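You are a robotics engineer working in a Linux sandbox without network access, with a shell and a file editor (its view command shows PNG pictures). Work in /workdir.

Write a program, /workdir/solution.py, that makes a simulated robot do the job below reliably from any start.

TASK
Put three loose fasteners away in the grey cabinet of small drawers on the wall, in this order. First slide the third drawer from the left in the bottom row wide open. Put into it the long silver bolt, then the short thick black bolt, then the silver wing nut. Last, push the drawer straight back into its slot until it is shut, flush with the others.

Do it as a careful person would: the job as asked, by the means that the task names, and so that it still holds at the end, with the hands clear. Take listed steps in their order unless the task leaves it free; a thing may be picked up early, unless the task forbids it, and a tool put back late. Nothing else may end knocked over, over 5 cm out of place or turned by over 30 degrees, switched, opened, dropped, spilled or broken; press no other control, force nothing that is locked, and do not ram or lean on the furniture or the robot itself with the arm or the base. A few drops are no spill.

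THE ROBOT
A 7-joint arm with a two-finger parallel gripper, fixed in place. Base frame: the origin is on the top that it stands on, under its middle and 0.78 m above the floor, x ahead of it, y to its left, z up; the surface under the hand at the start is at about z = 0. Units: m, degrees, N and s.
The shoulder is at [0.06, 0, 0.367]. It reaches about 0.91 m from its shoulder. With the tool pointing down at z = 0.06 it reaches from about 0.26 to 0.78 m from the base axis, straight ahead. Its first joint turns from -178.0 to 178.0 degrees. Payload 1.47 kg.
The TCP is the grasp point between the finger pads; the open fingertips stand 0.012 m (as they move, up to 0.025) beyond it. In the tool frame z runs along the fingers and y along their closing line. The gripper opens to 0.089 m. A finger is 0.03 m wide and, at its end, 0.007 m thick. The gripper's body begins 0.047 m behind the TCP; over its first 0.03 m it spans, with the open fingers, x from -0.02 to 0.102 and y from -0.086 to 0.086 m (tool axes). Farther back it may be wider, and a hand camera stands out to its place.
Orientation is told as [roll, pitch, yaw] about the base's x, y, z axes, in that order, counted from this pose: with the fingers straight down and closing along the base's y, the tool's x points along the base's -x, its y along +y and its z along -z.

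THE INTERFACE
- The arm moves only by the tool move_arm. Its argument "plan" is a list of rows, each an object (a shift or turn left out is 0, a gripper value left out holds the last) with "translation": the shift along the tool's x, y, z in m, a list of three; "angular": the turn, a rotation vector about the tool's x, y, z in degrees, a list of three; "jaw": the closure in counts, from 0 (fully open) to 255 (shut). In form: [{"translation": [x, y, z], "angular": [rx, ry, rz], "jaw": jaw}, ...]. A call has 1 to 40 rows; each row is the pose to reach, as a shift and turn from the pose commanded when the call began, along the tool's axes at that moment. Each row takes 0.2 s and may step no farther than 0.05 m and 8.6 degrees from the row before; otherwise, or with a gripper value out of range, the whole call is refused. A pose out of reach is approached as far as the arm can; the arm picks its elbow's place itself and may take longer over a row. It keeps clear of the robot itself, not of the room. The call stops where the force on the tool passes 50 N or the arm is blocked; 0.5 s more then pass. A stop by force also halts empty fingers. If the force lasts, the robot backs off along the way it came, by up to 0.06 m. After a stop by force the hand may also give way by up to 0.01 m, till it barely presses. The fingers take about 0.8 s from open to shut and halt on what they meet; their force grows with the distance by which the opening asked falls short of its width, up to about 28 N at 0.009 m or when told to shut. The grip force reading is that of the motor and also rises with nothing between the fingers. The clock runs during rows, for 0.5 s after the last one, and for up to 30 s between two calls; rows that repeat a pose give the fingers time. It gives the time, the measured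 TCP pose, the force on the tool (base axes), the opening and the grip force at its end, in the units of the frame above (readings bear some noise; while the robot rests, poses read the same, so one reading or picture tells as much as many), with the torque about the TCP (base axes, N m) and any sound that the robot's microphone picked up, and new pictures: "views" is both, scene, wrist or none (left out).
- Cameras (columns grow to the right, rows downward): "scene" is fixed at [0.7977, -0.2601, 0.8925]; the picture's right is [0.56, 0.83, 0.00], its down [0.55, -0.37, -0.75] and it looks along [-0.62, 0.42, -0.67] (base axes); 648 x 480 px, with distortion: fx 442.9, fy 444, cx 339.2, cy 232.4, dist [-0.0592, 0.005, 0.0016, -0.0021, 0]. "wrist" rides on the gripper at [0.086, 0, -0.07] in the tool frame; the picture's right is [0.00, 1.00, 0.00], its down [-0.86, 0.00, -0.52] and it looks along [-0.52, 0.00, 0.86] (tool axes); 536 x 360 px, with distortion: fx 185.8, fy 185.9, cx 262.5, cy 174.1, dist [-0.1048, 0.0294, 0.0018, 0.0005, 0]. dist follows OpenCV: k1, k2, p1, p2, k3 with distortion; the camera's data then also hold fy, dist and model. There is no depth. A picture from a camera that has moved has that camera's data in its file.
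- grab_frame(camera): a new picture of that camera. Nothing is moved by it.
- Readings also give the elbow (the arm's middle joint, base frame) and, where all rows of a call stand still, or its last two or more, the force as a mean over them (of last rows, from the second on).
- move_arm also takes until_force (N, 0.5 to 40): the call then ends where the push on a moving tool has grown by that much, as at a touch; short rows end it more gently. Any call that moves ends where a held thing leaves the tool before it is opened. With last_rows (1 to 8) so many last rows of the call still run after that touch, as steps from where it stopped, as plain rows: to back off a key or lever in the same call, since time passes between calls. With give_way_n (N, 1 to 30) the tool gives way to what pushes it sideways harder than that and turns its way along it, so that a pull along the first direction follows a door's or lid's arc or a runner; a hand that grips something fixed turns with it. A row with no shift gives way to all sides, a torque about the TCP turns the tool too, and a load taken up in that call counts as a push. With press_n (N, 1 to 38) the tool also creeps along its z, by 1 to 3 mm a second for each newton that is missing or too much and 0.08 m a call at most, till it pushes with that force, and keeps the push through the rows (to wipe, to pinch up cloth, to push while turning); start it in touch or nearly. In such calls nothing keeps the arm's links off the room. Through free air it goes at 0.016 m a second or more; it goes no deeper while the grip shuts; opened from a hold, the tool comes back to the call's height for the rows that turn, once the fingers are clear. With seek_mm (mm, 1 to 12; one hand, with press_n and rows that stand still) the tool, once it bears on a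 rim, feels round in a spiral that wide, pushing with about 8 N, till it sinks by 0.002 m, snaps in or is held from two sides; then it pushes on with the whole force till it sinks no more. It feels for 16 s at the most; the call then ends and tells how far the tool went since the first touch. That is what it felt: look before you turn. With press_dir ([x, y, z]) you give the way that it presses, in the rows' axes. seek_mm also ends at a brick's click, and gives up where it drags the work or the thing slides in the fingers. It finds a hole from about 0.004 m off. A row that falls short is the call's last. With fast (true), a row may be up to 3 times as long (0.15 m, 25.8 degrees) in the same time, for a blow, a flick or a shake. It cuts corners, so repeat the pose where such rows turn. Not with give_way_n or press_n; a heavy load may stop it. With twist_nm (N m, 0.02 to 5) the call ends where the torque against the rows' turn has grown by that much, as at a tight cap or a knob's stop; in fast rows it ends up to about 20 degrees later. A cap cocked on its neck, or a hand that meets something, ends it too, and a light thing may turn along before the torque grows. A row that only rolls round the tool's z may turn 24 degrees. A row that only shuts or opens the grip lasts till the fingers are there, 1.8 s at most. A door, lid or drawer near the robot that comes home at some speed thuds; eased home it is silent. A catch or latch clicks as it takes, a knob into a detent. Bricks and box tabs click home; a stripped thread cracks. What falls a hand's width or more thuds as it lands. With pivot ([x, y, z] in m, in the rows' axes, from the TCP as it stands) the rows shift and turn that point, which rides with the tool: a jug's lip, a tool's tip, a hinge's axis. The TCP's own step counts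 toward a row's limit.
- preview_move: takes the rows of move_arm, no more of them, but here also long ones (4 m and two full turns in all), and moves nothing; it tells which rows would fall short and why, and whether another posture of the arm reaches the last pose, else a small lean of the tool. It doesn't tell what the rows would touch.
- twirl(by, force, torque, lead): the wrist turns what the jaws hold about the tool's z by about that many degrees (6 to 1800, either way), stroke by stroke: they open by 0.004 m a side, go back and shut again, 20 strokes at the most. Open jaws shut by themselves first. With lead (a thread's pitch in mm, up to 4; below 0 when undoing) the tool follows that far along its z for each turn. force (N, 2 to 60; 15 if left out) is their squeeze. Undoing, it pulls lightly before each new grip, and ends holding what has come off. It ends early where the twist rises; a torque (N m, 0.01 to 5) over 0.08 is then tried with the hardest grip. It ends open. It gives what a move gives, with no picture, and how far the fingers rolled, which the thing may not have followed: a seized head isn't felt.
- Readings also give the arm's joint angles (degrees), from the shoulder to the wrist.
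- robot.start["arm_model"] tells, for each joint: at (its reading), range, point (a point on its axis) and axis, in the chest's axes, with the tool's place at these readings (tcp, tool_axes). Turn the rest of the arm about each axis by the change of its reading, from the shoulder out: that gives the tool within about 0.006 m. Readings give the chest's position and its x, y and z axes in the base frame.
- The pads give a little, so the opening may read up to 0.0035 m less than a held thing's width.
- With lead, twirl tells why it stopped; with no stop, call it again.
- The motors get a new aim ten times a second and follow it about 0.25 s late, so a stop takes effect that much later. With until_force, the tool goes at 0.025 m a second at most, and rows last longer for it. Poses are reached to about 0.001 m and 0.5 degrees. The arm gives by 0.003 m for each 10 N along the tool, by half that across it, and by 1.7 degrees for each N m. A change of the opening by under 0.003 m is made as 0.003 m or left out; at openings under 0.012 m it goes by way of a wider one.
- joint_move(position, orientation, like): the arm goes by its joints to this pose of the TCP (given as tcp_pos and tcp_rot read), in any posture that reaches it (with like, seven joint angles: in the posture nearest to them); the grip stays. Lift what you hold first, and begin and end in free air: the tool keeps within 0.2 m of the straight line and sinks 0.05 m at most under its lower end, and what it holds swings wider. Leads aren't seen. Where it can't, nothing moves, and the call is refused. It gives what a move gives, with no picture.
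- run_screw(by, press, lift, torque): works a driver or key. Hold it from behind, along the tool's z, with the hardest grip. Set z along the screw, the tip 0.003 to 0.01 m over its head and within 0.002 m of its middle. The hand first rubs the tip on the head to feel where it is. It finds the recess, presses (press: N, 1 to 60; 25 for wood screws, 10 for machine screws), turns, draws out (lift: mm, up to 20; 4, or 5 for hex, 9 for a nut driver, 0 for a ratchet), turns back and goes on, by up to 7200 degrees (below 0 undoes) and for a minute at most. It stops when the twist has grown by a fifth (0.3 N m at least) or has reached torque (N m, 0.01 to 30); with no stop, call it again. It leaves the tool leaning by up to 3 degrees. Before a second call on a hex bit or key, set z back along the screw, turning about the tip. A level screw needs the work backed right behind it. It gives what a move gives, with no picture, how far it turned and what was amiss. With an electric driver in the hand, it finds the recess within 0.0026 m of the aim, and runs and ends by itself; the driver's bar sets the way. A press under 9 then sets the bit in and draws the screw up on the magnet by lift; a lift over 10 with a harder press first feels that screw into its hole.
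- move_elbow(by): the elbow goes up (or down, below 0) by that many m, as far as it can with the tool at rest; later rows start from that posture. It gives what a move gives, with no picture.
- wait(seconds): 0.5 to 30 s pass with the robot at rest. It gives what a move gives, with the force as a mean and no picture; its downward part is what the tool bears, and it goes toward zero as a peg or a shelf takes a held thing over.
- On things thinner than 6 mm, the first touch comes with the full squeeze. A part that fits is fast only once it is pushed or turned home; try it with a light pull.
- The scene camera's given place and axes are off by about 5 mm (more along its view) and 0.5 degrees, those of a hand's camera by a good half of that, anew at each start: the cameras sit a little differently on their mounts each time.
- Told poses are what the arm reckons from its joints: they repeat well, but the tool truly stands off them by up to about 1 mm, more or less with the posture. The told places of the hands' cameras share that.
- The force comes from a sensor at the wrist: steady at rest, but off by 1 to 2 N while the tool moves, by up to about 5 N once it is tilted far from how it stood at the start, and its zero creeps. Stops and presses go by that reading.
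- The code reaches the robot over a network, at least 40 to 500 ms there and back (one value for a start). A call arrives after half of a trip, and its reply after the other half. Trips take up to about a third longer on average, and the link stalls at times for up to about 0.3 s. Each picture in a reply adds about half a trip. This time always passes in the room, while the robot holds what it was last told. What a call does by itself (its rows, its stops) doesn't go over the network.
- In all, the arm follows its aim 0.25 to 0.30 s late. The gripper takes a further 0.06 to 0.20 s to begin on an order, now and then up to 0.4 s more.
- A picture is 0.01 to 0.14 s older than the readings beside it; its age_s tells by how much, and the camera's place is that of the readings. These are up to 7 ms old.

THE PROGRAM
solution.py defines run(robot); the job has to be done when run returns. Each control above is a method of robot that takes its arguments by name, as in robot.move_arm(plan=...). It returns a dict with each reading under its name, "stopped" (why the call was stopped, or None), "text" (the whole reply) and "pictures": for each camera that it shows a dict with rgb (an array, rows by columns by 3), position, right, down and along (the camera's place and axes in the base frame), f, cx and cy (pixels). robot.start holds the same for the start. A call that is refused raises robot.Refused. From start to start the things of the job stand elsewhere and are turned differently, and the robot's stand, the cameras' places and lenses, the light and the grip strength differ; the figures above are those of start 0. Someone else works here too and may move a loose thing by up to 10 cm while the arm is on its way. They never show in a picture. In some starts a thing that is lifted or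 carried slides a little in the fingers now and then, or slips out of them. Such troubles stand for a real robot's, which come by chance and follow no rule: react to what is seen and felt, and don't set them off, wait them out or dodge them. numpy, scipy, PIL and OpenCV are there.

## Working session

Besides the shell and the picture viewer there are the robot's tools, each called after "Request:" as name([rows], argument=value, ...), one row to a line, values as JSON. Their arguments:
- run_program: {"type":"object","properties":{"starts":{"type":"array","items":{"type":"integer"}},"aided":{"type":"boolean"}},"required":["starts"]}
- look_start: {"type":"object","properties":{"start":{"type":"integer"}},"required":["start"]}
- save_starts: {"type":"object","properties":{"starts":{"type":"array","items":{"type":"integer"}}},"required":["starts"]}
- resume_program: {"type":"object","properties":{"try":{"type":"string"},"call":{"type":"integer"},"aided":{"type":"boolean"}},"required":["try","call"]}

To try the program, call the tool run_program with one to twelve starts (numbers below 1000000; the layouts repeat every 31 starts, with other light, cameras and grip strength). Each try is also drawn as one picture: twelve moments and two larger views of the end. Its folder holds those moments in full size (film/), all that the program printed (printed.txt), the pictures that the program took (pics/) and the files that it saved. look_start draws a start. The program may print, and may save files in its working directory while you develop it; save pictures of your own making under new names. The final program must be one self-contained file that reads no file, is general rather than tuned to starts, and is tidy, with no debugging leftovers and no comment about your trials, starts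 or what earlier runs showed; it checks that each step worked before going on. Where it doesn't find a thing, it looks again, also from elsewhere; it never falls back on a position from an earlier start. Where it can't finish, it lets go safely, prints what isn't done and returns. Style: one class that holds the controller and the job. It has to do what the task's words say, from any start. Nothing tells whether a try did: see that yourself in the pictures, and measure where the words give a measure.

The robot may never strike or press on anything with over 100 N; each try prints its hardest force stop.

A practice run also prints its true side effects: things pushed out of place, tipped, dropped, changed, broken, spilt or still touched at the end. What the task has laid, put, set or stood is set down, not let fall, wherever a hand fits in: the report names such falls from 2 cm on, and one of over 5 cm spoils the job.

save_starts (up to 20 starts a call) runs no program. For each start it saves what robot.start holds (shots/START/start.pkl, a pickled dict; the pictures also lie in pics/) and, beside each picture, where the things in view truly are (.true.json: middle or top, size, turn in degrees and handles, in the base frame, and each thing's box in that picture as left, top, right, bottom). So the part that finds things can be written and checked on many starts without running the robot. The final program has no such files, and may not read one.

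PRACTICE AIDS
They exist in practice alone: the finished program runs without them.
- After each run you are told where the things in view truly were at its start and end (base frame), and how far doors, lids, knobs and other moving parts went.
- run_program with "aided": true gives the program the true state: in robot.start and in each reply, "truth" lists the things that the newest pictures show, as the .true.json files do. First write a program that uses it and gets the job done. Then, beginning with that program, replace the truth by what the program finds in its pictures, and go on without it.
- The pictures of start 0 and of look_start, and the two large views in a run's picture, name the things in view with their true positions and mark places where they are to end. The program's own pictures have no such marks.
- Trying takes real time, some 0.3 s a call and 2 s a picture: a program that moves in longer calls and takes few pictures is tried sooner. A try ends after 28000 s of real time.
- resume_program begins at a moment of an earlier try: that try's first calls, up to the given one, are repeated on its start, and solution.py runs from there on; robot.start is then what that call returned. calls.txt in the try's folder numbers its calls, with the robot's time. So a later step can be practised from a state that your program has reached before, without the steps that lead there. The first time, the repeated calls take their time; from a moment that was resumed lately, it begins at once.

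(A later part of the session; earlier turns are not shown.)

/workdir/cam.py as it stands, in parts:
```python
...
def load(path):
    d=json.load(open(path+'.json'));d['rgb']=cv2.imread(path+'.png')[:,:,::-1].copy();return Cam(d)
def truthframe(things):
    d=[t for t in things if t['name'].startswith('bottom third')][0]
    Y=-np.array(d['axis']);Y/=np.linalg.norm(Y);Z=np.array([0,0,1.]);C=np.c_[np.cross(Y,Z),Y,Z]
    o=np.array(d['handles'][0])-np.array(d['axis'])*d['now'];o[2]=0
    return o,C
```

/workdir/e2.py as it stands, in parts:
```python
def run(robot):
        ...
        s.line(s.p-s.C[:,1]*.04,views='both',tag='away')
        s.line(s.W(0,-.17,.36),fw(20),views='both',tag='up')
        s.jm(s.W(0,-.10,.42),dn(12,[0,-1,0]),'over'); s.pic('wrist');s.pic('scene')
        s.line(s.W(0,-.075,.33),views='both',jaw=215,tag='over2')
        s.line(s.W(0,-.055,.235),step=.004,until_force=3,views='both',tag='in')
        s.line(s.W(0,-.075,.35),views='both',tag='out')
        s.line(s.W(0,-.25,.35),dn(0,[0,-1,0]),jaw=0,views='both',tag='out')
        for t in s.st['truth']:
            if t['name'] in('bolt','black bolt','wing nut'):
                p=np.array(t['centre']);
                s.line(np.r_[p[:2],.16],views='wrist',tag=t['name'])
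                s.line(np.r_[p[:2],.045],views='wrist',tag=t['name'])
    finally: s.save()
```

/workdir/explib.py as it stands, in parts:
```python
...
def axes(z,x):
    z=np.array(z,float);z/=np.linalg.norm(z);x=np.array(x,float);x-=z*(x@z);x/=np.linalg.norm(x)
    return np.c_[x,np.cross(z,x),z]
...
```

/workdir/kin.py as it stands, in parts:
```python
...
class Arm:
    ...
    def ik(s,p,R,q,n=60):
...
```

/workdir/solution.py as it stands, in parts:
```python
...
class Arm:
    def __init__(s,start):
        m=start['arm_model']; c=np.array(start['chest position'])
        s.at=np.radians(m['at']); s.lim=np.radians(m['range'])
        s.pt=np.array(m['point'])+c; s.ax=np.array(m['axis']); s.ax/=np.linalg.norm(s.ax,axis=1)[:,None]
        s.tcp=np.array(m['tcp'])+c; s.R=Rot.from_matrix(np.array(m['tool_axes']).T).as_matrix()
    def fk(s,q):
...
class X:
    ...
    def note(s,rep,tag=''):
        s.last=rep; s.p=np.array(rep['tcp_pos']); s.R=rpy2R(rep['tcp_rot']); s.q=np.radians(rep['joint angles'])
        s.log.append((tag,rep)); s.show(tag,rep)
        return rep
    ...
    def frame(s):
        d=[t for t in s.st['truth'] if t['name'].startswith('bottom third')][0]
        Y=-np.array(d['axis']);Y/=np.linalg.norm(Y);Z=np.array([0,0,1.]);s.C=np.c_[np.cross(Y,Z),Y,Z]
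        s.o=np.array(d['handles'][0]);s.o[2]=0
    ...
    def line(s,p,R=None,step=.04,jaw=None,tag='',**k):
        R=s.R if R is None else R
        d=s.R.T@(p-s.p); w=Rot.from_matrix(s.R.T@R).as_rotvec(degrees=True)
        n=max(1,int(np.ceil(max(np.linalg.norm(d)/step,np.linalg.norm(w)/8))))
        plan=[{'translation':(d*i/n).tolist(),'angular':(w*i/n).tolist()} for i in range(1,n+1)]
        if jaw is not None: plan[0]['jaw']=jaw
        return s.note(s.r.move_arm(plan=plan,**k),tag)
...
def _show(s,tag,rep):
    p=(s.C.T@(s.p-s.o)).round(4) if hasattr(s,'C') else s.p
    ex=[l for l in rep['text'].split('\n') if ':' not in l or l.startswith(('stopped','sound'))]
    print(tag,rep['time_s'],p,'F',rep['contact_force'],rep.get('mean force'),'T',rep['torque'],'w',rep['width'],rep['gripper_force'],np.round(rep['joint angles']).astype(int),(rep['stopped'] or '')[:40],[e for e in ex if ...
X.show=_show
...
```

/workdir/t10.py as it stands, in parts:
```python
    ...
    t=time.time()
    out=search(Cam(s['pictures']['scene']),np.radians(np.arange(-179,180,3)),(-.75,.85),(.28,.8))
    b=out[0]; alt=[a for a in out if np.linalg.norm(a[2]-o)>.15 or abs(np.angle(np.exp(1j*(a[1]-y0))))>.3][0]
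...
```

View /workdir/v/a.png

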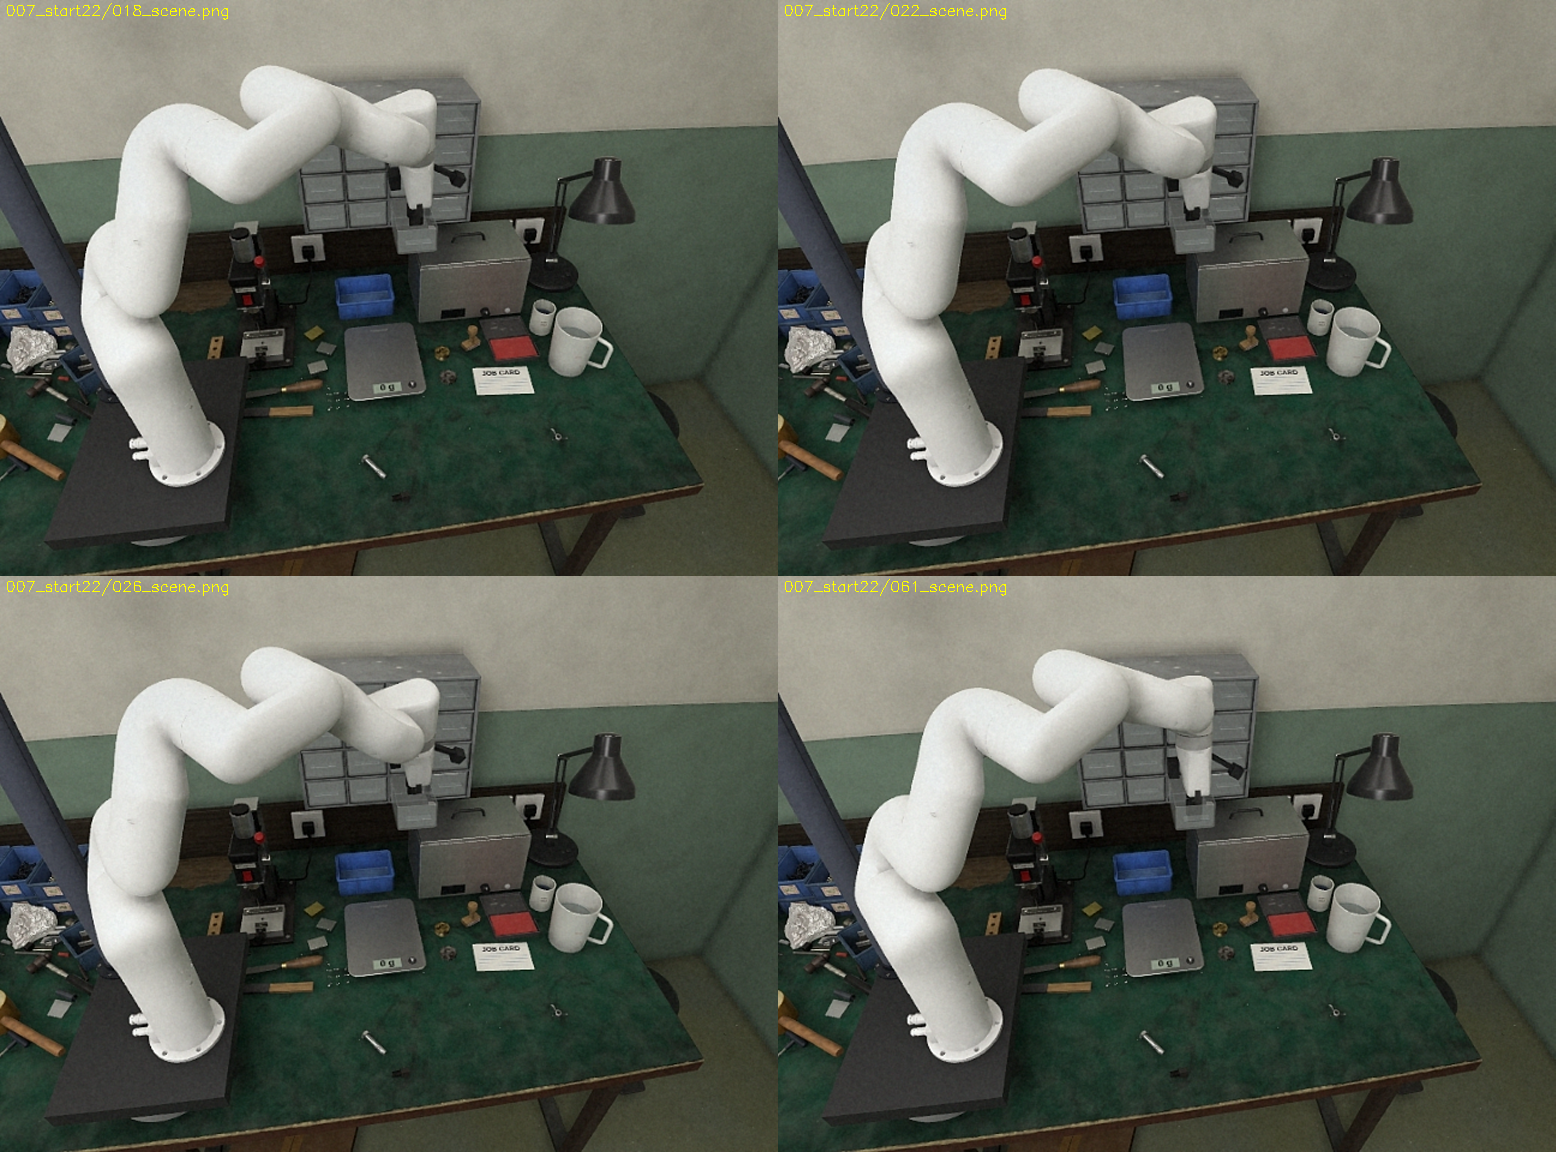

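```bash
cd /workdir && cat > t11.py <<'E'
from kin import *
from cam import *
from explib import axes
s=pickle.load(open('shots/3/start.pkl','rb')); arm=Arm(s)
for tilt in (-12,0,12,24):
  print('tilt',tilt)
  for z in (.026,.10,.16,.24):
    row=[]
    for r in (.15,.17,.19,.21,.24,.28,.32,.66,.70,.74,.78,.82):
        t=np.radians(tilt)
        q=arm.ik(np.array([.06+r,0,z]),axes([np.sin(t),0,-np.cos(t)],[1,0,0]),np.array([0,.3,0,1.,0,.7,0]),200)
        row.append('%.2f:'%r+('   --   ' if q is None else '%4d,%3d'%(np.degrees(q[3]),np.degrees(q[5]))))
    print(z,' '.join(row))
for i in range(31):
    s=pickle.load(open(f'shots/{i}/start.pkl','rb'))
    T=json.load(open(f'shots/{i}/pics/000_scene.true.json'))['things']+json.load(open(f'shots/{i}/pics/000_wrist.true.json'))['things']
    o,C=truthframe(T); c=o-C[:,0]*.05-[.06,0,0]; p=np.array(s['tcp_pos'])-[.06,0,0]
    print('[%d az %d d %d r %.2f R %.2f]'%(i,np.degrees(np.arctan2(c[1],c[0])),np.degrees(np.arctan2(c[1],c[0])-np.arctan2(p[1],p[0])),np.hypot(*p[:2]),np.hypot(*c[:2])),end=' ')
E
python3 t11.py
```

```text
tilt -12Traceback (most recent call last):
  File "/workdir/t11.py", line 11, in <module>
    q=arm.ik(np.array([.06+r,0,z]),axes([np.sin(t),0,-np.cos(t)],[1,0,0]),np.array([0,.3,0,1.,0,.7,0]),200)
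                                   ~~~~^^^^^^^^^^^^^^^^^^^^^^^^^^^^^^^^^^
  File "/workdir/explib.py", line 36, in axes
    z=np.array(z,float);z/=np.linalg.norm(z);x=np.array(x,float);x-=z*(x@z);x/=np.linalg.norm(x)
      ^^
NameError: name 'np' is not defined
```

```bash
cd /workdir && sed -i 's/^from explib import axes/def axes(z,x):\n    z=np.array(z,float);z\/=np.linalg.norm(z);x=np.array(x,float);x-=z*(x@z);x\/=np.linalg.norm(x)\n    return np.c_[x,np.cross(z,x),z]/' t11.py && python3 t11.py
```

```text
tilt -12
0.026 0.15: 177, -1 0.17: 174,  1 0.19: 170,  4 0.21: 167,  7 0.24: 161, 11 0.28: 154, 15 0.32: 146, 20 0.66:  39, 74 0.70:   --    0.74:   --    0.78:   --    0.82:   --   
0.1 0.15:   --    0.17: 178, 28 0.19: 174, 28 0.21: 170, 28 0.24: 164, 29 0.28: 157, 31 0.32: 149, 33 0.66:  44, 78 0.70:   --    0.74:   --    0.78:   --    0.82:   --   
0.16 0.15:   --    0.17: 176, 50 0.19: 173, 48 0.21: 169, 46 0.24: 163, 44 0.28: 156, 44 0.32: 148, 45 0.66:  43, 84 0.70:   --    0.74:   --    0.78:   --    0.82:   --   
0.24 0.15: 171, 77 0.17: 168, 72 0.19: 165, 69 0.21: 162, 66 0.24: 157, 63 0.28: 151, 61 0.32: 143, 60 0.66:   --    0.70:   --    0.74:   --    0.78:   --    0.82:   --   
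tilt 0
0.026 0.15:   --    0.17:   --    0.19: 178,-19 0.21: 175,-15 0.24: 170,-10 0.28: 163, -4 0.32: 156,  0 0.66:  71, 45 0.70:  49, 56 0.74:   --    0.78:   --    0.82:   --   
0.1 0.15:   --    0.17:   --    0.19:   --    0.21:   --    0.24: 174, 12 0.28: 167, 13 0.32: 159, 15 0.66:  74, 51 0.70:  54, 60 0.74:   --    0.78:   --    0.82:   --   
0.16 0.15:   --    0.17:   --    0.19:   --    0.21:   --    0.24: 174, 33 0.28: 166, 30 0.32: 159, 29 0.66:  74, 57 0.70:  53, 66 0.74:   --    0.78:   --    0.82:   --   
0.24 0.15:   --    0.17: 177, 71 0.19: 174, 65 0.21: 172, 61 0.24: 167, 55 0.28: 161, 50 0.32: 154, 48 0.66:  69, 67 0.70:  46, 77 0.74:   --    0.78:   --    0.82:   --   
tilt 12
0.026 0.15:   --    0.17:   --    0.19:   --    0.21: 179,-45 0.24: 175,-37 0.28: 169,-29 0.32: 163,-22 0.66:  88, 23 0.70:  73, 30 0.74:  54, 40 0.78:   --    0.82:   --   
0.1 0.15:   --    0.17:   --    0.19:   --    0.21:   --    0.24:   --    0.28: 175, -7 0.32: 168, -4 0.66:  91, 29 0.70:  77, 36 0.74:  59, 44 0.78:   --    0.82:   --   
0.16 0.15:   --    0.17:   --    0.19:   --    0.21:   --    0.24:   --    0.28: 176, 14 0.32: 169, 12 0.66:  92, 35 0.70:  78, 41 0.74:  60, 49 0.78:   --    0.82:   --   
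0.24 0.15:   --    0.17:   --    0.19:   --    0.21:   --    0.24: 177, 48 0.28: 171, 39 0.32: 164, 34 0.66:  89, 45 0.70:  75, 51 0.74:  55, 59 0.78:   --    0.82:   --   
tilt 24
0.026 0.15:   --    0.17:   --    0.19:   --    0.21: 177,-78 0.24: 175,-68 0.28: 171,-57 0.32: 166,-48 0.66:  99,  2 0.70:  87,  8 0.74:  72, 16 0.78:  52, 26 0.82:   --   
0.1 0.15:   --    0.17:   --    0.19:   --    0.21:   --    0.24:   --    0.28:   --    0.32: 174,-30 0.66: 103,  8 0.70:  92, 14 0.74:  78, 20 0.78:  60, 29 0.82:   --   
0.16 0.15:   --    0.17:   --    0.19:   --    0.21:   --    0.24:   --    0.28:   --    0.32: 177, -8 0.66: 105, 14 0.70:  93, 19 0.74:  80, 25 0.78:  62, 33 0.82:   --   
0.24 0.15:   --    0.17:   --    0.19:   --    0.21:   --    0.24:   --    0.28:   --    0.32: 175, 19 0.66: 103, 24 0.70:  92, 29 0.74:  78, 34 0.78:  60, 42 0.82:   --   
[0 az 66 d 12 r 0.35 R 0.51] [1 az 6 d 56 r 0.37 R 0.61] [2 az 56 d 24 r 0.48 R 0.56] [3 az 73 d 38 r 0.27 R 0.54] [4 az 6 d -18 r 0.41 R 0.61] [5 az 51 d 70 r 0.33 R 0.66] [6 az 97 d -16 r 0.48 R 0.70] [7 az 7 d 24 r 0.33 R 0.54] [8 az 55 d 10 r 0.36 R 0.63] [9 az 48 d 43 r 0.26 R 0.62] [10 az 6 d 68 r 0.36 R 0.61] [11 az 56 d -15 r 0.35 R 0.56] [12 az 51 d 29 r 0.26 R 0.66] [13 az 6 d 34 r 0.31 R 0.61] [14 az 3 d 59 r 0.36 R 0.64] [15 az 59 d 54 r 0.38 R 0.60] [16 az 6 d 51 r 0.32 R 0.61] [17 az 59 d 31 r 0.27 R 0.60] [18 az 17 d -8 r 0.27 R 0.48] [19 az 7 d 1 r 0.40 R 0.54] [20 az 63 d 73 r 0.39 R 0.58] [21 az 10 d 79 r 0.33 R 0.58] [22 az 48 d 23 r 0.34 R 0.62] [23 az 55 d 59 r 0.26 R 0.63] [24 az -34 d 64 r 0.44 R 0.56] [25 az 17 d 58 r 0.43 R 0.48] [26 az 7 d 71 r 0.36 R 0.54] [27 az 48 d 55 r 0.26 R 0.62] [28 az 3 d 32 r 0.34 R 0.57] [29 az 14 d 84 r 0.39 R 0.55] [30 az 52 d 73 r 0.33 R 0.59] 
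```

```bash
cd /workdir && cat > core.py <<'E'
"""Put a long bolt, a black bolt and a wing nut away in a drawer of the wall cabinet.

Poses are kept in the cabinet frame once the cabinet is found: the origin lies on the bench
under the front of the shut drawer, x runs to the right, y into the wall and z up (m, rad).
"""
import cv2
import numpy as np
from scipy.ndimage import uniform_filter1d
from scipy.spatial.transform import Rotation, Slerp

# The hand and the robot's stand (base frame).
FINGERS_DOWN = np.diag([-1.0, 1.0, -1.0])
FULL_OPENING = 0.0888
TIP = 0.025
SHOULDER = np.array([0.06, 0.0, 0.0])
STAND = np.array([[-0.135, -0.135, 0.0], [0.14, 0.205, 0.1]])
HAND_OUTLINE = np.array([[x, y, z] for xs, ys, zs in (
    ((-0.03, 0.03), (-0.052, 0.052), (-0.047, -0.08)),
    ((0.075, 0.108), (-0.018, 0.018), (-0.06, -0.1)),
    ((-0.055,), (-0.018, 0.018), (-0.083, -0.12))) for x in xs for y in ys for z in zs])

# The cabinet: four by four drawers, each with a flat tab.
COLUMN, ROW, LOWEST_SHELF = 0.097, 0.073, 0.219
TARGET_COLUMN = 2
TAB_HEIGHT, TAB_WIDTH, TAB_LENGTH = 0.264, 0.056, 0.021
TRAVEL, DRAWER_FLOOR = 0.125, 0.232

# width: what the grip may read; spot: y and lean of the hand where it is set down.
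FASTENERS = {
    'long bolt': dict(opening=0.030, width=(0.004, 0.0115), spot=(-0.046, 16)),
    'black bolt': dict(opening=0.037, width=(0.0115, 0.021), spot=(-0.097, 2)),
    'wing nut': dict(opening=0.030, width=(0.005, 0.014), spot=(-0.075, 8)),
}


class Job:
    def __init__(self, robot):
        self.robot = robot
        self.state = robot.start
        self.origin, self.axes = np.zeros(3), np.eye(3)
        self.shut_at = None
        model = robot.start['arm_model']
        chest = np.array(robot.start['chest position'])
        self.model_angles = np.radians(model['at'])
        self.limits = np.radians(model['range'])
        self.model_points = np.array(model['point']) + chest
        self.model_axes = np.array(model['axis'])
        self.model_tcp = np.array(model['tcp']) + chest
        self.model_tool = Rotation.from_matrix(np.array(model['tool_axes']).T).as_matrix()

    # ---------------------------------------------------------------- readings

    @property
    def pos(self):
        return self.axes.T @ (self.state['tcp_pos'] - self.origin)

    @property
    def rot(self):
        turn = Rotation.from_euler('xyz', self.state['tcp_rot'], degrees=True)
        return self.axes.T @ turn.as_matrix() @ FINGERS_DOWN

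    @property
    def force(self):
        return self.axes.T @ self.state['contact_force']

    @property
    def joints(self):
        return np.radians(self.state['joint angles'])

    @property
    def width(self):
        return self.state['width']

    @property
    def shoulder(self):
        return self.axes.T @ (SHOULDER - self.origin)

    # ---------------------------------------------------------------- kinematics

    @staticmethod
    def turn(axis, angle):
        return Rotation.from_rotvec(np.multiply(axis, angle)).as_matrix()

    def downward(self, heading, lean=(0.0, 0.0)):
        """Fingers down, the camera's side towards heading, the tips swung out by lean."""
        return (self.turn([lean[1], -lean[0], 0], 1) @ self.turn([0, 0, 1], heading + np.pi)
                @ FINGERS_DOWN)

    def facing(self, pitch=10):
        """Fingers towards the wall and pitch degrees down, the camera on top."""
        return self.downward(np.pi / 2, (0, np.radians(90 - pitch)))

    def forward(self, joints):
        """The tool's place and axes, and each joint's point and axis."""
        turns = Rotation.from_rotvec(self.model_axes * (joints - self.model_angles)[:, None])
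        rot, shift = self.axes.T, -self.axes.T @ self.origin
        points, axes = [], []
        for point, axis, turn in zip(self.model_points, self.model_axes, turns.as_matrix()):
            points.append(rot @ point + shift)
            axes.append(rot @ axis)
            rot, shift = rot @ turn, shift + rot @ (point - turn @ point)
        return rot @ self.model_tcp + shift, rot @ self.model_tool, np.array(points), np.array(axes)

    def inverse(self, pos, rot, joints):
        """The joint angles near the given ones that reach a pose, or None."""
        for _ in range(60):
            at, held, points, axes = self.forward(joints)
            error = np.r_[pos - at, 0.3 * Rotation.from_matrix(rot @ held.T).as_rotvec()]
            if np.linalg.norm(error) < 3e-4:
                return joints
            jacobian = np.vstack([np.cross(axes, at - points).T, 0.3 * axes.T])
            step = jacobian.T @ np.linalg.solve(jacobian @ jacobian.T + 4e-4 * np.eye(6), error)
            joints = np.clip(joints + step * min(1, 0.4 / np.abs(step).max()),
                             self.limits[:, 0] + 0.04, self.limits[:, 1] - 0.04)
        return None

    def posture(self, pos, rot):
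        """Joint angles for a pose, with the elbow up and the arm turned towards it."""
        out = self.axes @ (pos - self.shoulder)
        azimuth = np.arctan2(out[1], out[0])
        if rot[2, 2] > -0.6:
            return self.inverse(pos, rot, np.array([azimuth, 0, 0, 2, 1.5, 1.2, -2.3]))
        camera_side = self.axes @ rot[:, 0]
        roll = self.wrap(azimuth - np.arctan2(camera_side[1], camera_side[0]))
        return self.inverse(pos, rot, np.array([azimuth, 0.3, 0, 2, 0, 0.8, roll]))

    @staticmethod
    def wrap(angle):
        return (angle + np.pi) % (2 * np.pi) - np.pi

    # ---------------------------------------------------------------- moves

    def jaw(self, opening):
        return int(np.clip(round(255 * (1 - opening / FULL_OPENING)), 0, 255))

    def grip(self, opening):
        self.state = self.robot.move_arm(plan=[{'jaw': self.jaw(opening)}])

    def move(self, *poses, step=0.035, opening=None, **guards):
        """Go straight from pose to pose, easing in and out. False if the move was stopped."""
        places = np.array([self.pos] + [pos for pos, _ in poses])
        turns = Rotation.from_matrix([self.rot] + [rot for _, rot in poses])
        lengths = np.maximum(np.linalg.norm(np.diff(places, axis=0), axis=1) / step,
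                             (turns[:-1].inv() * turns[1:]).magnitude() / 0.125)
        marks = np.r_[0, np.cumsum(lengths + 1e-3)]
        paces = np.cumsum(np.r_[0.5, np.ones(int(marks[-1])), 0.5, 0.15, 0])
        times = np.minimum(paces / paces[-1] * marks[-1], marks[-1])
        places = np.column_stack([np.interp(times, marks, along) for along in places.T])
        turns = Slerp(marks, turns)(times)
        for part in np.array_split(np.arange(len(times)), (len(times) + 39) // 40):
            shifts = (places[part] - self.pos) @ self.rot
            angles = (Rotation.from_matrix(self.rot.T) * turns[part]).as_rotvec(degrees=True)
            plan = [{'translation': shift.tolist(), 'angular': angle.tolist()}
                    for shift, angle in zip(shifts, angles)]
            if opening is not None:
                plan[0]['jaw'] = self.jaw(opening)
            self.state = self.robot.move_arm(plan=plan, **guards)
            if self.state['stopped']:
                return False
        return True

    def shift(self, x=0.0, y=0.0, z=0.0, **options):
        return self.move((self.pos + [x, y, z], self.rot), **options)

    def swing(self, pos, rot, joints=None):
        """Go to a pose in free air by the joints. False if the arm can't."""
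        pos = np.asarray(pos, float)
        joints = self.posture(pos, rot) if joints is None else joints
        if joints is None:
            return False
        angles = Rotation.from_matrix(self.axes @ rot @ FINGERS_DOWN).as_euler('xyz', degrees=True)
        try:
            self.state = self.robot.joint_move(position=(self.origin + self.axes @ pos).tolist(),
                                               orientation=angles.tolist(),
                                               like=np.degrees(joints).tolist())
        except self.robot.Refused:
            return False
        return not self.state['stopped']

    @staticmethod
    def require(condition, trouble):
        if not condition:
            raise RuntimeError(trouble)

    # ---------------------------------------------------------------- pictures

    def look(self, camera='wrist'):
        """A new picture with its camera's data in the present frame."""
        picture = self.robot.grab_frame(camera=camera)['pictures'][camera]
        lens = np.array([[picture['f'], 0, picture['cx']],
                         [0, picture.get('fy', picture['f']), picture['cy']], [0, 0, 1]])
        axes = np.array([picture['right'], picture['down'], picture['along']]) @ self.axes
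        return dict(rgb=np.asarray(picture['rgb'], np.float32), lens=lens, axes=axes,
                    dist=np.array(picture.get('dist', np.zeros(5)), float),
                    place=self.axes.T @ (picture['position'] - self.origin))

    def match_grid(self, view, yaws, centre, across, depth, cell=24, blur=1.0):
        """Search for the dark grid of the cabinet's front, upright and at its known height.

        For each yaw the picture is cut into level slices around centre. Gives the best
        score, its yaw and the place of the target drawer's front.
        """
        grey = np.log(cv2.GaussianBlur(view['rgb'].mean(2), (0, 0), blur) + 8)
        lens = view['lens'] + [[0, 0, 60], [0, 0, 60], [0, 0, 0]]
        maps = cv2.initUndistortRectifyMap(view['lens'], view['dist'], None, lens,
                                           (grey.shape[1] + 120, grey.shape[0] + 120), cv2.CV_32FC1)
        grey = cv2.remap(grey, *maps, cv2.INTER_LINEAR, borderValue=np.nan)
        dx, dy, side = COLUMN / cell, 1.5 * COLUMN / cell, cell // 8
        depths = np.arange(*depth, dy)
        size = (int((across[1] - across[0]) / dx) + 4 * cell, len(depths))
        count = size[0] - 4 * cell
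        heights = LOWEST_SHELF + ROW / 6 * np.arange(-1, 26)

        def groove(before, middle, after):
            return np.nan_to_num(np.clip((np.minimum(before, after) - middle) / 0.08, -1, 1))

        best = (-1.0, 0.0, centre)
        for yaw in yaws:
            right, inward, _ = self.turn([0, 0, 1], yaw).T
            corner = centre + right * (across[0] - (TARGET_COLUMN + 0.5) * COLUMN) + inward * depth[0]
            slices = np.array([cv2.warpPerspective(
                grey, lens @ view['axes'] @ np.c_[right * dx, inward * dy, corner + [0, 0, z] - view['place']],
                size, flags=cv2.INTER_LINEAR | cv2.WARP_INVERSE_MAP, borderValue=np.nan) for z in heights])
            level = (groove(slices[0:25:6], slices[1:26:6], slices[2:27:6]).mean(0)
                     - groove(slices[3:22:6], slices[4:23:6], slices[5:24:6]).clip(0).mean(0))
            level = uniform_filter1d(level, 4 * cell)[:, 2 * cell:2 * cell + count]
            fronts = slices[[k for k in range(24) if k % 6 >= 3]]
            fronts = np.pad(fronts, ((0, 0), (0, 0), (side, side)), constant_values=np.nan)
            grooves = groove(fronts[..., :-2 * side], fronts[..., side:-side], fronts[..., 2 * side:])
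            lines, marks = grooves.mean(0), grooves.clip(0).mean(0)
            upright = sum(weight * lines[:, k * cell:k * cell + count]
                          for k, weight in enumerate((0.5, 1, 1, 1, 0.5))) / 4
            upright -= np.mean([marks[:, k * cell // 6:k * cell // 6 + count]
                                for k in range(24) if k % 6 in (2, 3, 4)], axis=0)
            score = (level + upright + np.minimum(level, upright)) / 3
            score[depths < (view['place'] - centre) @ inward + 0.08] = -1
            row, column = np.unravel_index(score.argmax(), score.shape)
            if score[row, column] > best[0]:
                best = (score[row, column], yaw, centre + right * (across[0] + dx * column) + inward * depths[row])
        return best

    def set_frame(self, yaw, place):
        self.origin = self.origin + self.axes @ place
        self.axes = self.axes @ self.turn([0, 0, 1], yaw)

    # ---------------------------------------------------------------- the cabinet

    def find_cabinet(self):
        """Find the cabinet roughly, looking round from high above the robot's stand."""
        def search(camera):
            return self.match_grid(self.look(camera), np.radians(np.arange(-180, 180, 3)),
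                                   SHOULDER, (-0.6, 0.7), (0.3, 0.8))

        out = (self.pos - SHOULDER) * [1, 1, 0]
        drawn_in = SHOULDER + out * min(1, 0.3 / np.linalg.norm(out)) + [0, 0, max(self.pos[2], 0.55)]
        self.move((drawn_in, self.rot))
        score, _, place = search('scene')
        if score > 0.1:
            out = place - SHOULDER
        for aside in (0, 60, -60, 120, -120):
            joints = np.radians([aside, -28, 0, 113, 0, 63, -165])
            joints[0] = self.wrap(joints[0] + np.arctan2(out[1], out[0]))
            self.swing(*self.forward(joints)[:2], joints)
            score, yaw, place = max(search('wrist'), search('scene'), key=lambda found: found[0])
            if score > 0.15:
                self.set_frame(yaw, place)
                return
        raise RuntimeError('the cabinet was not found')

    def face_drawer(self):
        """Stand before the cabinet and fix its frame from close by."""
        for height in (0.36, 0.39, 0.34, 0.42):
            self.require(self.swing((0, -0.18, height), self.facing(15)), 'the cabinet is out of reach')
            view = self.look()
            score, yaw, place = self.match_grid(view, np.radians(np.arange(-8, 9, 2)), np.zeros(3),
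                                                (-0.25, 0.25), (-0.08, 0.08), blur=2.0)
            if score < 0.15:
                continue
            _, yaw, place = self.match_grid(view, yaw + np.radians(np.arange(-2, 2.1, 0.25)), place,
                                            (-0.012, 0.012), (-0.012, 0.012), cell=96, blur=2.0)
            self.set_frame(yaw, place)
            if np.linalg.norm(place) < 0.04:
                return
        raise RuntimeError('the drawer was not made out')

    def tab_pose(self, y):
        return np.array([0, y, TAB_HEIGHT]), self.facing()

    def centre_on_tab(self, rest):
        """Shift sideways until the pinched tab no longer pushes the hand aside."""
        for _ in range(4):
            push = self.force[0] - rest[0]
            if abs(push) < 1.5:
                break
            self.shift(x=np.clip(push * 0.00017, -0.004, 0.004))
        return self.pos

    def open_drawer(self):
        """Feel where the shut drawer's tab ends, pinch it by its sides and draw it to the stop."""
        touch = -TAB_LENGTH - TIP
        self.move(self.tab_pose(touch - 0.04), self.tab_pose(touch - 0.018), opening=0)
        self.require(not self.move(self.tab_pose(touch + 0.015), step=0.002, until_force=3),
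                     "the drawer's tab was not felt")
        self.set_frame(0, np.array([0, self.pos[1] - touch, 0]))
        self.shut_at = touch
        self.shift(y=-0.012)
        for _ in range(3):
            self.grip(TAB_WIDTH + 0.022)
            self.move(self.tab_pose(-0.030), step=0.008, until_force=4)
            rest = self.force
            self.grip(0)
            if abs(self.width - TAB_WIDTH) > 0.004:
                continue
            start = self.centre_on_tab(rest)
            self.set_frame(0, np.array([start[0], 0, 0]))
            self.move(self.tab_pose(start[1] - TRAVEL + 0.008), step=0.01)
            end = self.centre_on_tab(rest)
            self.set_frame(np.arctan2(end[0], start[1] - end[1]), np.zeros(3))
            self.move(self.tab_pose(start[1] - TRAVEL - 0.01), step=0.0015, until_force=6)
            self.require(start[1] - self.pos[1] > TRAVEL - 0.006 and abs(self.width - TAB_WIDTH) < 0.004,
                         'the drawer did not open')
            self.grip(TAB_WIDTH + 0.016)
            self.move((self.pos + [0, -0.035, 0], self.facing()), (np.array([0, -0.2, 0.36]), self.facing(25)))
            return
        raise RuntimeError("the drawer's tab was not caught")

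    def shut_drawer(self):
        """Push the drawer home by its tab, till the tab is felt where it was at first."""
        self.require(self.swing((0, -0.21, 0.36), self.facing(25)), 'the drawer is out of reach')
        self.move(self.tab_pose(self.shut_at - TRAVEL - 0.03), self.tab_pose(self.shut_at - TRAVEL - 0.01), opening=0)
        self.move(self.tab_pose(self.shut_at - 0.008), step=0.008)
        for force in (5, 15, 30):
            self.move(self.tab_pose(self.shut_at + 0.012), step=0.0015, until_force=force)
            gap = self.shut_at - self.pos[1]
            if gap < 0.001:
                break
        self.move(self.tab_pose(self.shut_at - 0.05), (np.array([0, -0.18, 0.36]), self.facing(15)))
        self.require(gap < 0.001, 'the drawer stands out by %.0f mm' % (1000 * gap))

    # ---------------------------------------------------------------- the fasteners

    def reach_lean(self, pos, tilt):
        """A lean along the arm that helps to reach a place very near or very far."""
        out = (pos - self.shoulder)[:2]
        distance = np.linalg.norm(out)
        return out / distance * np.radians(tilt) * (1 if distance > 0.45 else -1)

    def reachable(self, pos, heading):
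        """The most upright downward pose at pos that the arm reaches with ease, or None."""
        for tilt in (0, 4, 8, 12, 17, 23, 30):
            rot = self.downward(heading, self.reach_lean(pos, tilt))
            joints = self.posture(pos, rot)
            if joints is not None and 35 < np.degrees(joints[3]) < 176 and abs(joints[6]) < 2.9:
                return pos, rot
        return None

    def stand_clearance(self, pos, rot):
        points = (pos + HAND_OUTLINE @ rot.T) @ self.axes.T + self.origin
        return np.linalg.norm(points - np.clip(points, *STAND), axis=1).min()

    def plan_grasp(self, name, place, heading):
        """Choose the hand's heading for a fastener; gives it with the grasp pose."""
        options = []
        for flip in (0, 1):
            way = heading + flip * np.pi
            spot = place + [0, 0, TIP + 0.002]
            if name == 'long bolt':
                spot -= (0.001, 0.009)[flip] * np.array([np.cos(heading), np.sin(heading), 0])
            pose = self.reachable(spot, way)
            if pose is None:
                continue
            cost = 100 * max(0, 0.02 - self.stand_clearance(*pose)) + 0.3 * np.sin(way)
            options.append((cost, way, pose))
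        return min(options, key=lambda option: option[0])[1:] if options else (None, None)

    def pick(self, name):
        """Find a fastener and take it. False if it isn't in the fingers afterwards."""
        kind = FASTENERS[name]
        found = self.search_bench(name)
        if found is None:
            return False
        for _ in range(4):
            way, grasp = self.plan_grasp(name, *found)
            hover = grasp and self.reachable(grasp[0] + [0, 0, 0.09], way)
            if hover is None or not self.swing(*hover):
                return False
            before, found = found, self.look_closely(name, found)
            if found is None:
                return False
            way, grasp = self.plan_grasp(name, *found)
            if grasp and np.linalg.norm(found[0] - before[0]) < 0.02 and np.trace(grasp[1].T @ self.rot) > 2.8:
                break
        else:
            return False
        pos, rot = grasp
        if self.move((pos - 0.035 * rot[:, 2], rot), opening=kind['opening']):
            self.move((pos + 0.006 * rot[:, 2], rot), step=0.003, until_force=3)
        held = False
        if self.pos[2] < pos[2] + 0.005:
            self.shift(z=0.001)
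            self.grip(0)
            held = kind['width'][0] < self.width < kind['width'][1]
            if not held:
                self.grip(kind['opening'])
        above = self.reachable(pos + [0, 0, 0.12], way) or hover
        lifted = self.move((self.pos - 0.03 * rot[:, 2], rot), above, step=0.025)
        return held and lifted and self.width > kind['width'][0]

    def over_drawer(self, y, z, tilt):
        return np.array([0, y, z]), self.downward(-np.pi / 2, (0, np.radians(tilt)))

    def carry(self):
        """Bring the held thing before the drawer, turning the hand the way its wrist allows."""
        pos, rot = self.over_drawer(-0.24, 0.34, 8)
        roll = self.posture(pos, rot)[6] - self.joints[6]
        heading = np.arctan2(self.rot[1, 0], self.rot[0, 0])
        sweep = self.wrap(-np.pi / 2 - heading + roll) - roll
        start, lean = self.pos, self.rot[:2, 2]
        poses = []
        for part in np.linspace(0.2, 1, 5):
            place = start + (pos - start) * part
            out = (place - self.shoulder) * [1, 1, 0]
            if part < 1:
                place += out * max(0, 0.3 / np.linalg.norm(out) - 1)
            poses.append((place, self.downward(heading + sweep * part, lean + (rot[:2, 2] - lean) * part)))
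        return self.move(*poses)

    def set_down(self, name):
        """Lower the held thing into the drawer till it bears, and let go."""
        y, tilt = FASTENERS[name]['spot']
        floor = DRAWER_FLOOR + TIP
        entry = self.over_drawer(-0.082, 0.34, tilt)
        if not self.move(entry):
            return False
        inside = self.over_drawer(np.clip(y, -0.09, -0.07), floor + 0.03, tilt)
        if self.move(inside, self.over_drawer(y, floor + 0.018, tilt), step=0.006, until_force=3):
            self.move(self.over_drawer(y, floor - 0.006, tilt), step=0.002, until_force=3)
        landed = self.pos[2] < floor + 0.025 and self.width > 0.002
        if landed:
            self.grip(self.width + 0.007)
        self.move((self.pos + [0, 0, 0.018], self.rot), inside, entry, step=0.012)
        return landed

    def put_away(self, name):
        for _ in range(6):
            if self.pick(name) and self.carry() and self.set_down(name):
                self.move(self.over_drawer(-0.24, 0.35, 8))
                return
        raise RuntimeError('the %s could not be put away' % name)

    def search_bench(self, name):
        raise NotImplementedError

    def look_closely(self, name, found):
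        raise NotImplementedError

    # ---------------------------------------------------------------- the job

    def run(self):
        try:
            self.find_cabinet()
            self.face_drawer()
            self.open_drawer()
            for name in FASTENERS:
                self.put_away(name)
            self.shut_drawer()
        except (RuntimeError, self.robot.Refused) as trouble:
            print('Not done:', trouble)


def run(robot):
    Job(robot).run()
E
cat > dev.py <<'E'


import pickle, time, traceback
class Tap:
    def __init__(s, robot):
        s.r = robot; s.start = robot.start; s.Refused = robot.Refused; s.log = [('start', robot.start, None)]; s.job = None; s.n = 0
        s.truth = {t['name']: t for t in robot.start.get('truth', [])}
    def __getattr__(s, name):
        def call(**k):
            st = [f.name for f in traceback.extract_stack()[:-1]]
            tag = '>'.join([n for n in st[st.index('run') + 2:] if n not in ('move', 'shift', 'look', 'swing', 'put_away', 'run', '<module>')][-2:])
            s.n += 1
            try: rep = getattr(s.r, name)(**k)
            except s.Refused as e:
                print(s.n, tag, name, 'REFUSED', e); raise
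            j = s.job
            s.log.append((tag, rep, (j.origin.copy(), j.axes.copy())))
            for t in rep.get('truth', []): s.truth[t['name']] = t
            if 'tcp_pos' in rep:
                ex = [l for l in rep['text'].split('\n') if (':' not in l or l.startswith('sound')) and not l.startswith('stopped')]
                print('%3d %-24s %s t%.0f' % (s.n, tag, name[0], rep['time_s']), (j.axes.T @ (rep['tcp_pos'] - j.origin) * 1000).round(1), 'F', (j.axes.T @ rep['contact_force']).round(1), 'w%.1f' % (rep['width'] * 1000), np.round(rep['joint angles']).astype(int), (rep['stopped'] or '')[:110], ' '.join(ex))
            return rep
        return call
class Dev(Job):
    def err(s, yaw, place):
        d = [t for n, t in s.robot.truth.items() if n.startswith('bottom third') and 'axis' in t]
        if not d: return ''
        d = d[0]; Y = -np.array(d['axis']); C = np.c_[np.cross(Y, [0, 0, 1]), Y, [0, 0, 1]]
        o = np.array(d['handles'][0]) - np.array(d['axis']) * d['now'] + Y * .013; o[2] = 0
        A = C.T @ s.axes @ s.turn([0, 0, 1], yaw)
        return 'err %s yaw %.2f' % ((C.T @ (s.origin + s.axes @ place - o) * 1000).round(1)[:2], np.degrees(np.arctan2(A[1, 0], A[0, 0])))
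    def match_grid(s, *a, **k):
        r = super().match_grid(*a, **k); print('    GRID %.2f' % r[0], s.err(*r[1:])); return r
    def set_frame(s, yaw, place):
        super().set_frame(yaw, place); print('    FRAME', s.err(0, np.zeros(3)))
    def true_pose(s, name):
        t = s.robot.truth.get({'long bolt': 'bolt'}.get(name, name))
        if t is None: return None
        p = s.axes.T @ (t['centre'] - s.origin); p[2] = 0
        return p, np.radians(t['yaw']) - np.arctan2(s.axes[1, 0], s.axes[0, 0])
    if AID:
        def search_bench(s, name):
            s.swing(np.array([.08, -.48, .24]), s.downward(-np.pi / 2)); s.look(); s.look('scene')
            return s.true_pose(name)
        def look_closely(s, name, found):
            s.look(); return s.true_pose(name)
def run(robot):
    np.set_printoptions(suppress=True, linewidth=200)
    tap = Tap(robot); job = Dev(tap); tap.job = job
    try: job.run()
    finally: pickle.dump(tap.log, open('log.pkl', 'wb'))
E
(cat core.py; echo "AID=True"; cat dev.py) > solution.py; python3 -c "import solution"
```

```text
(no output)
```

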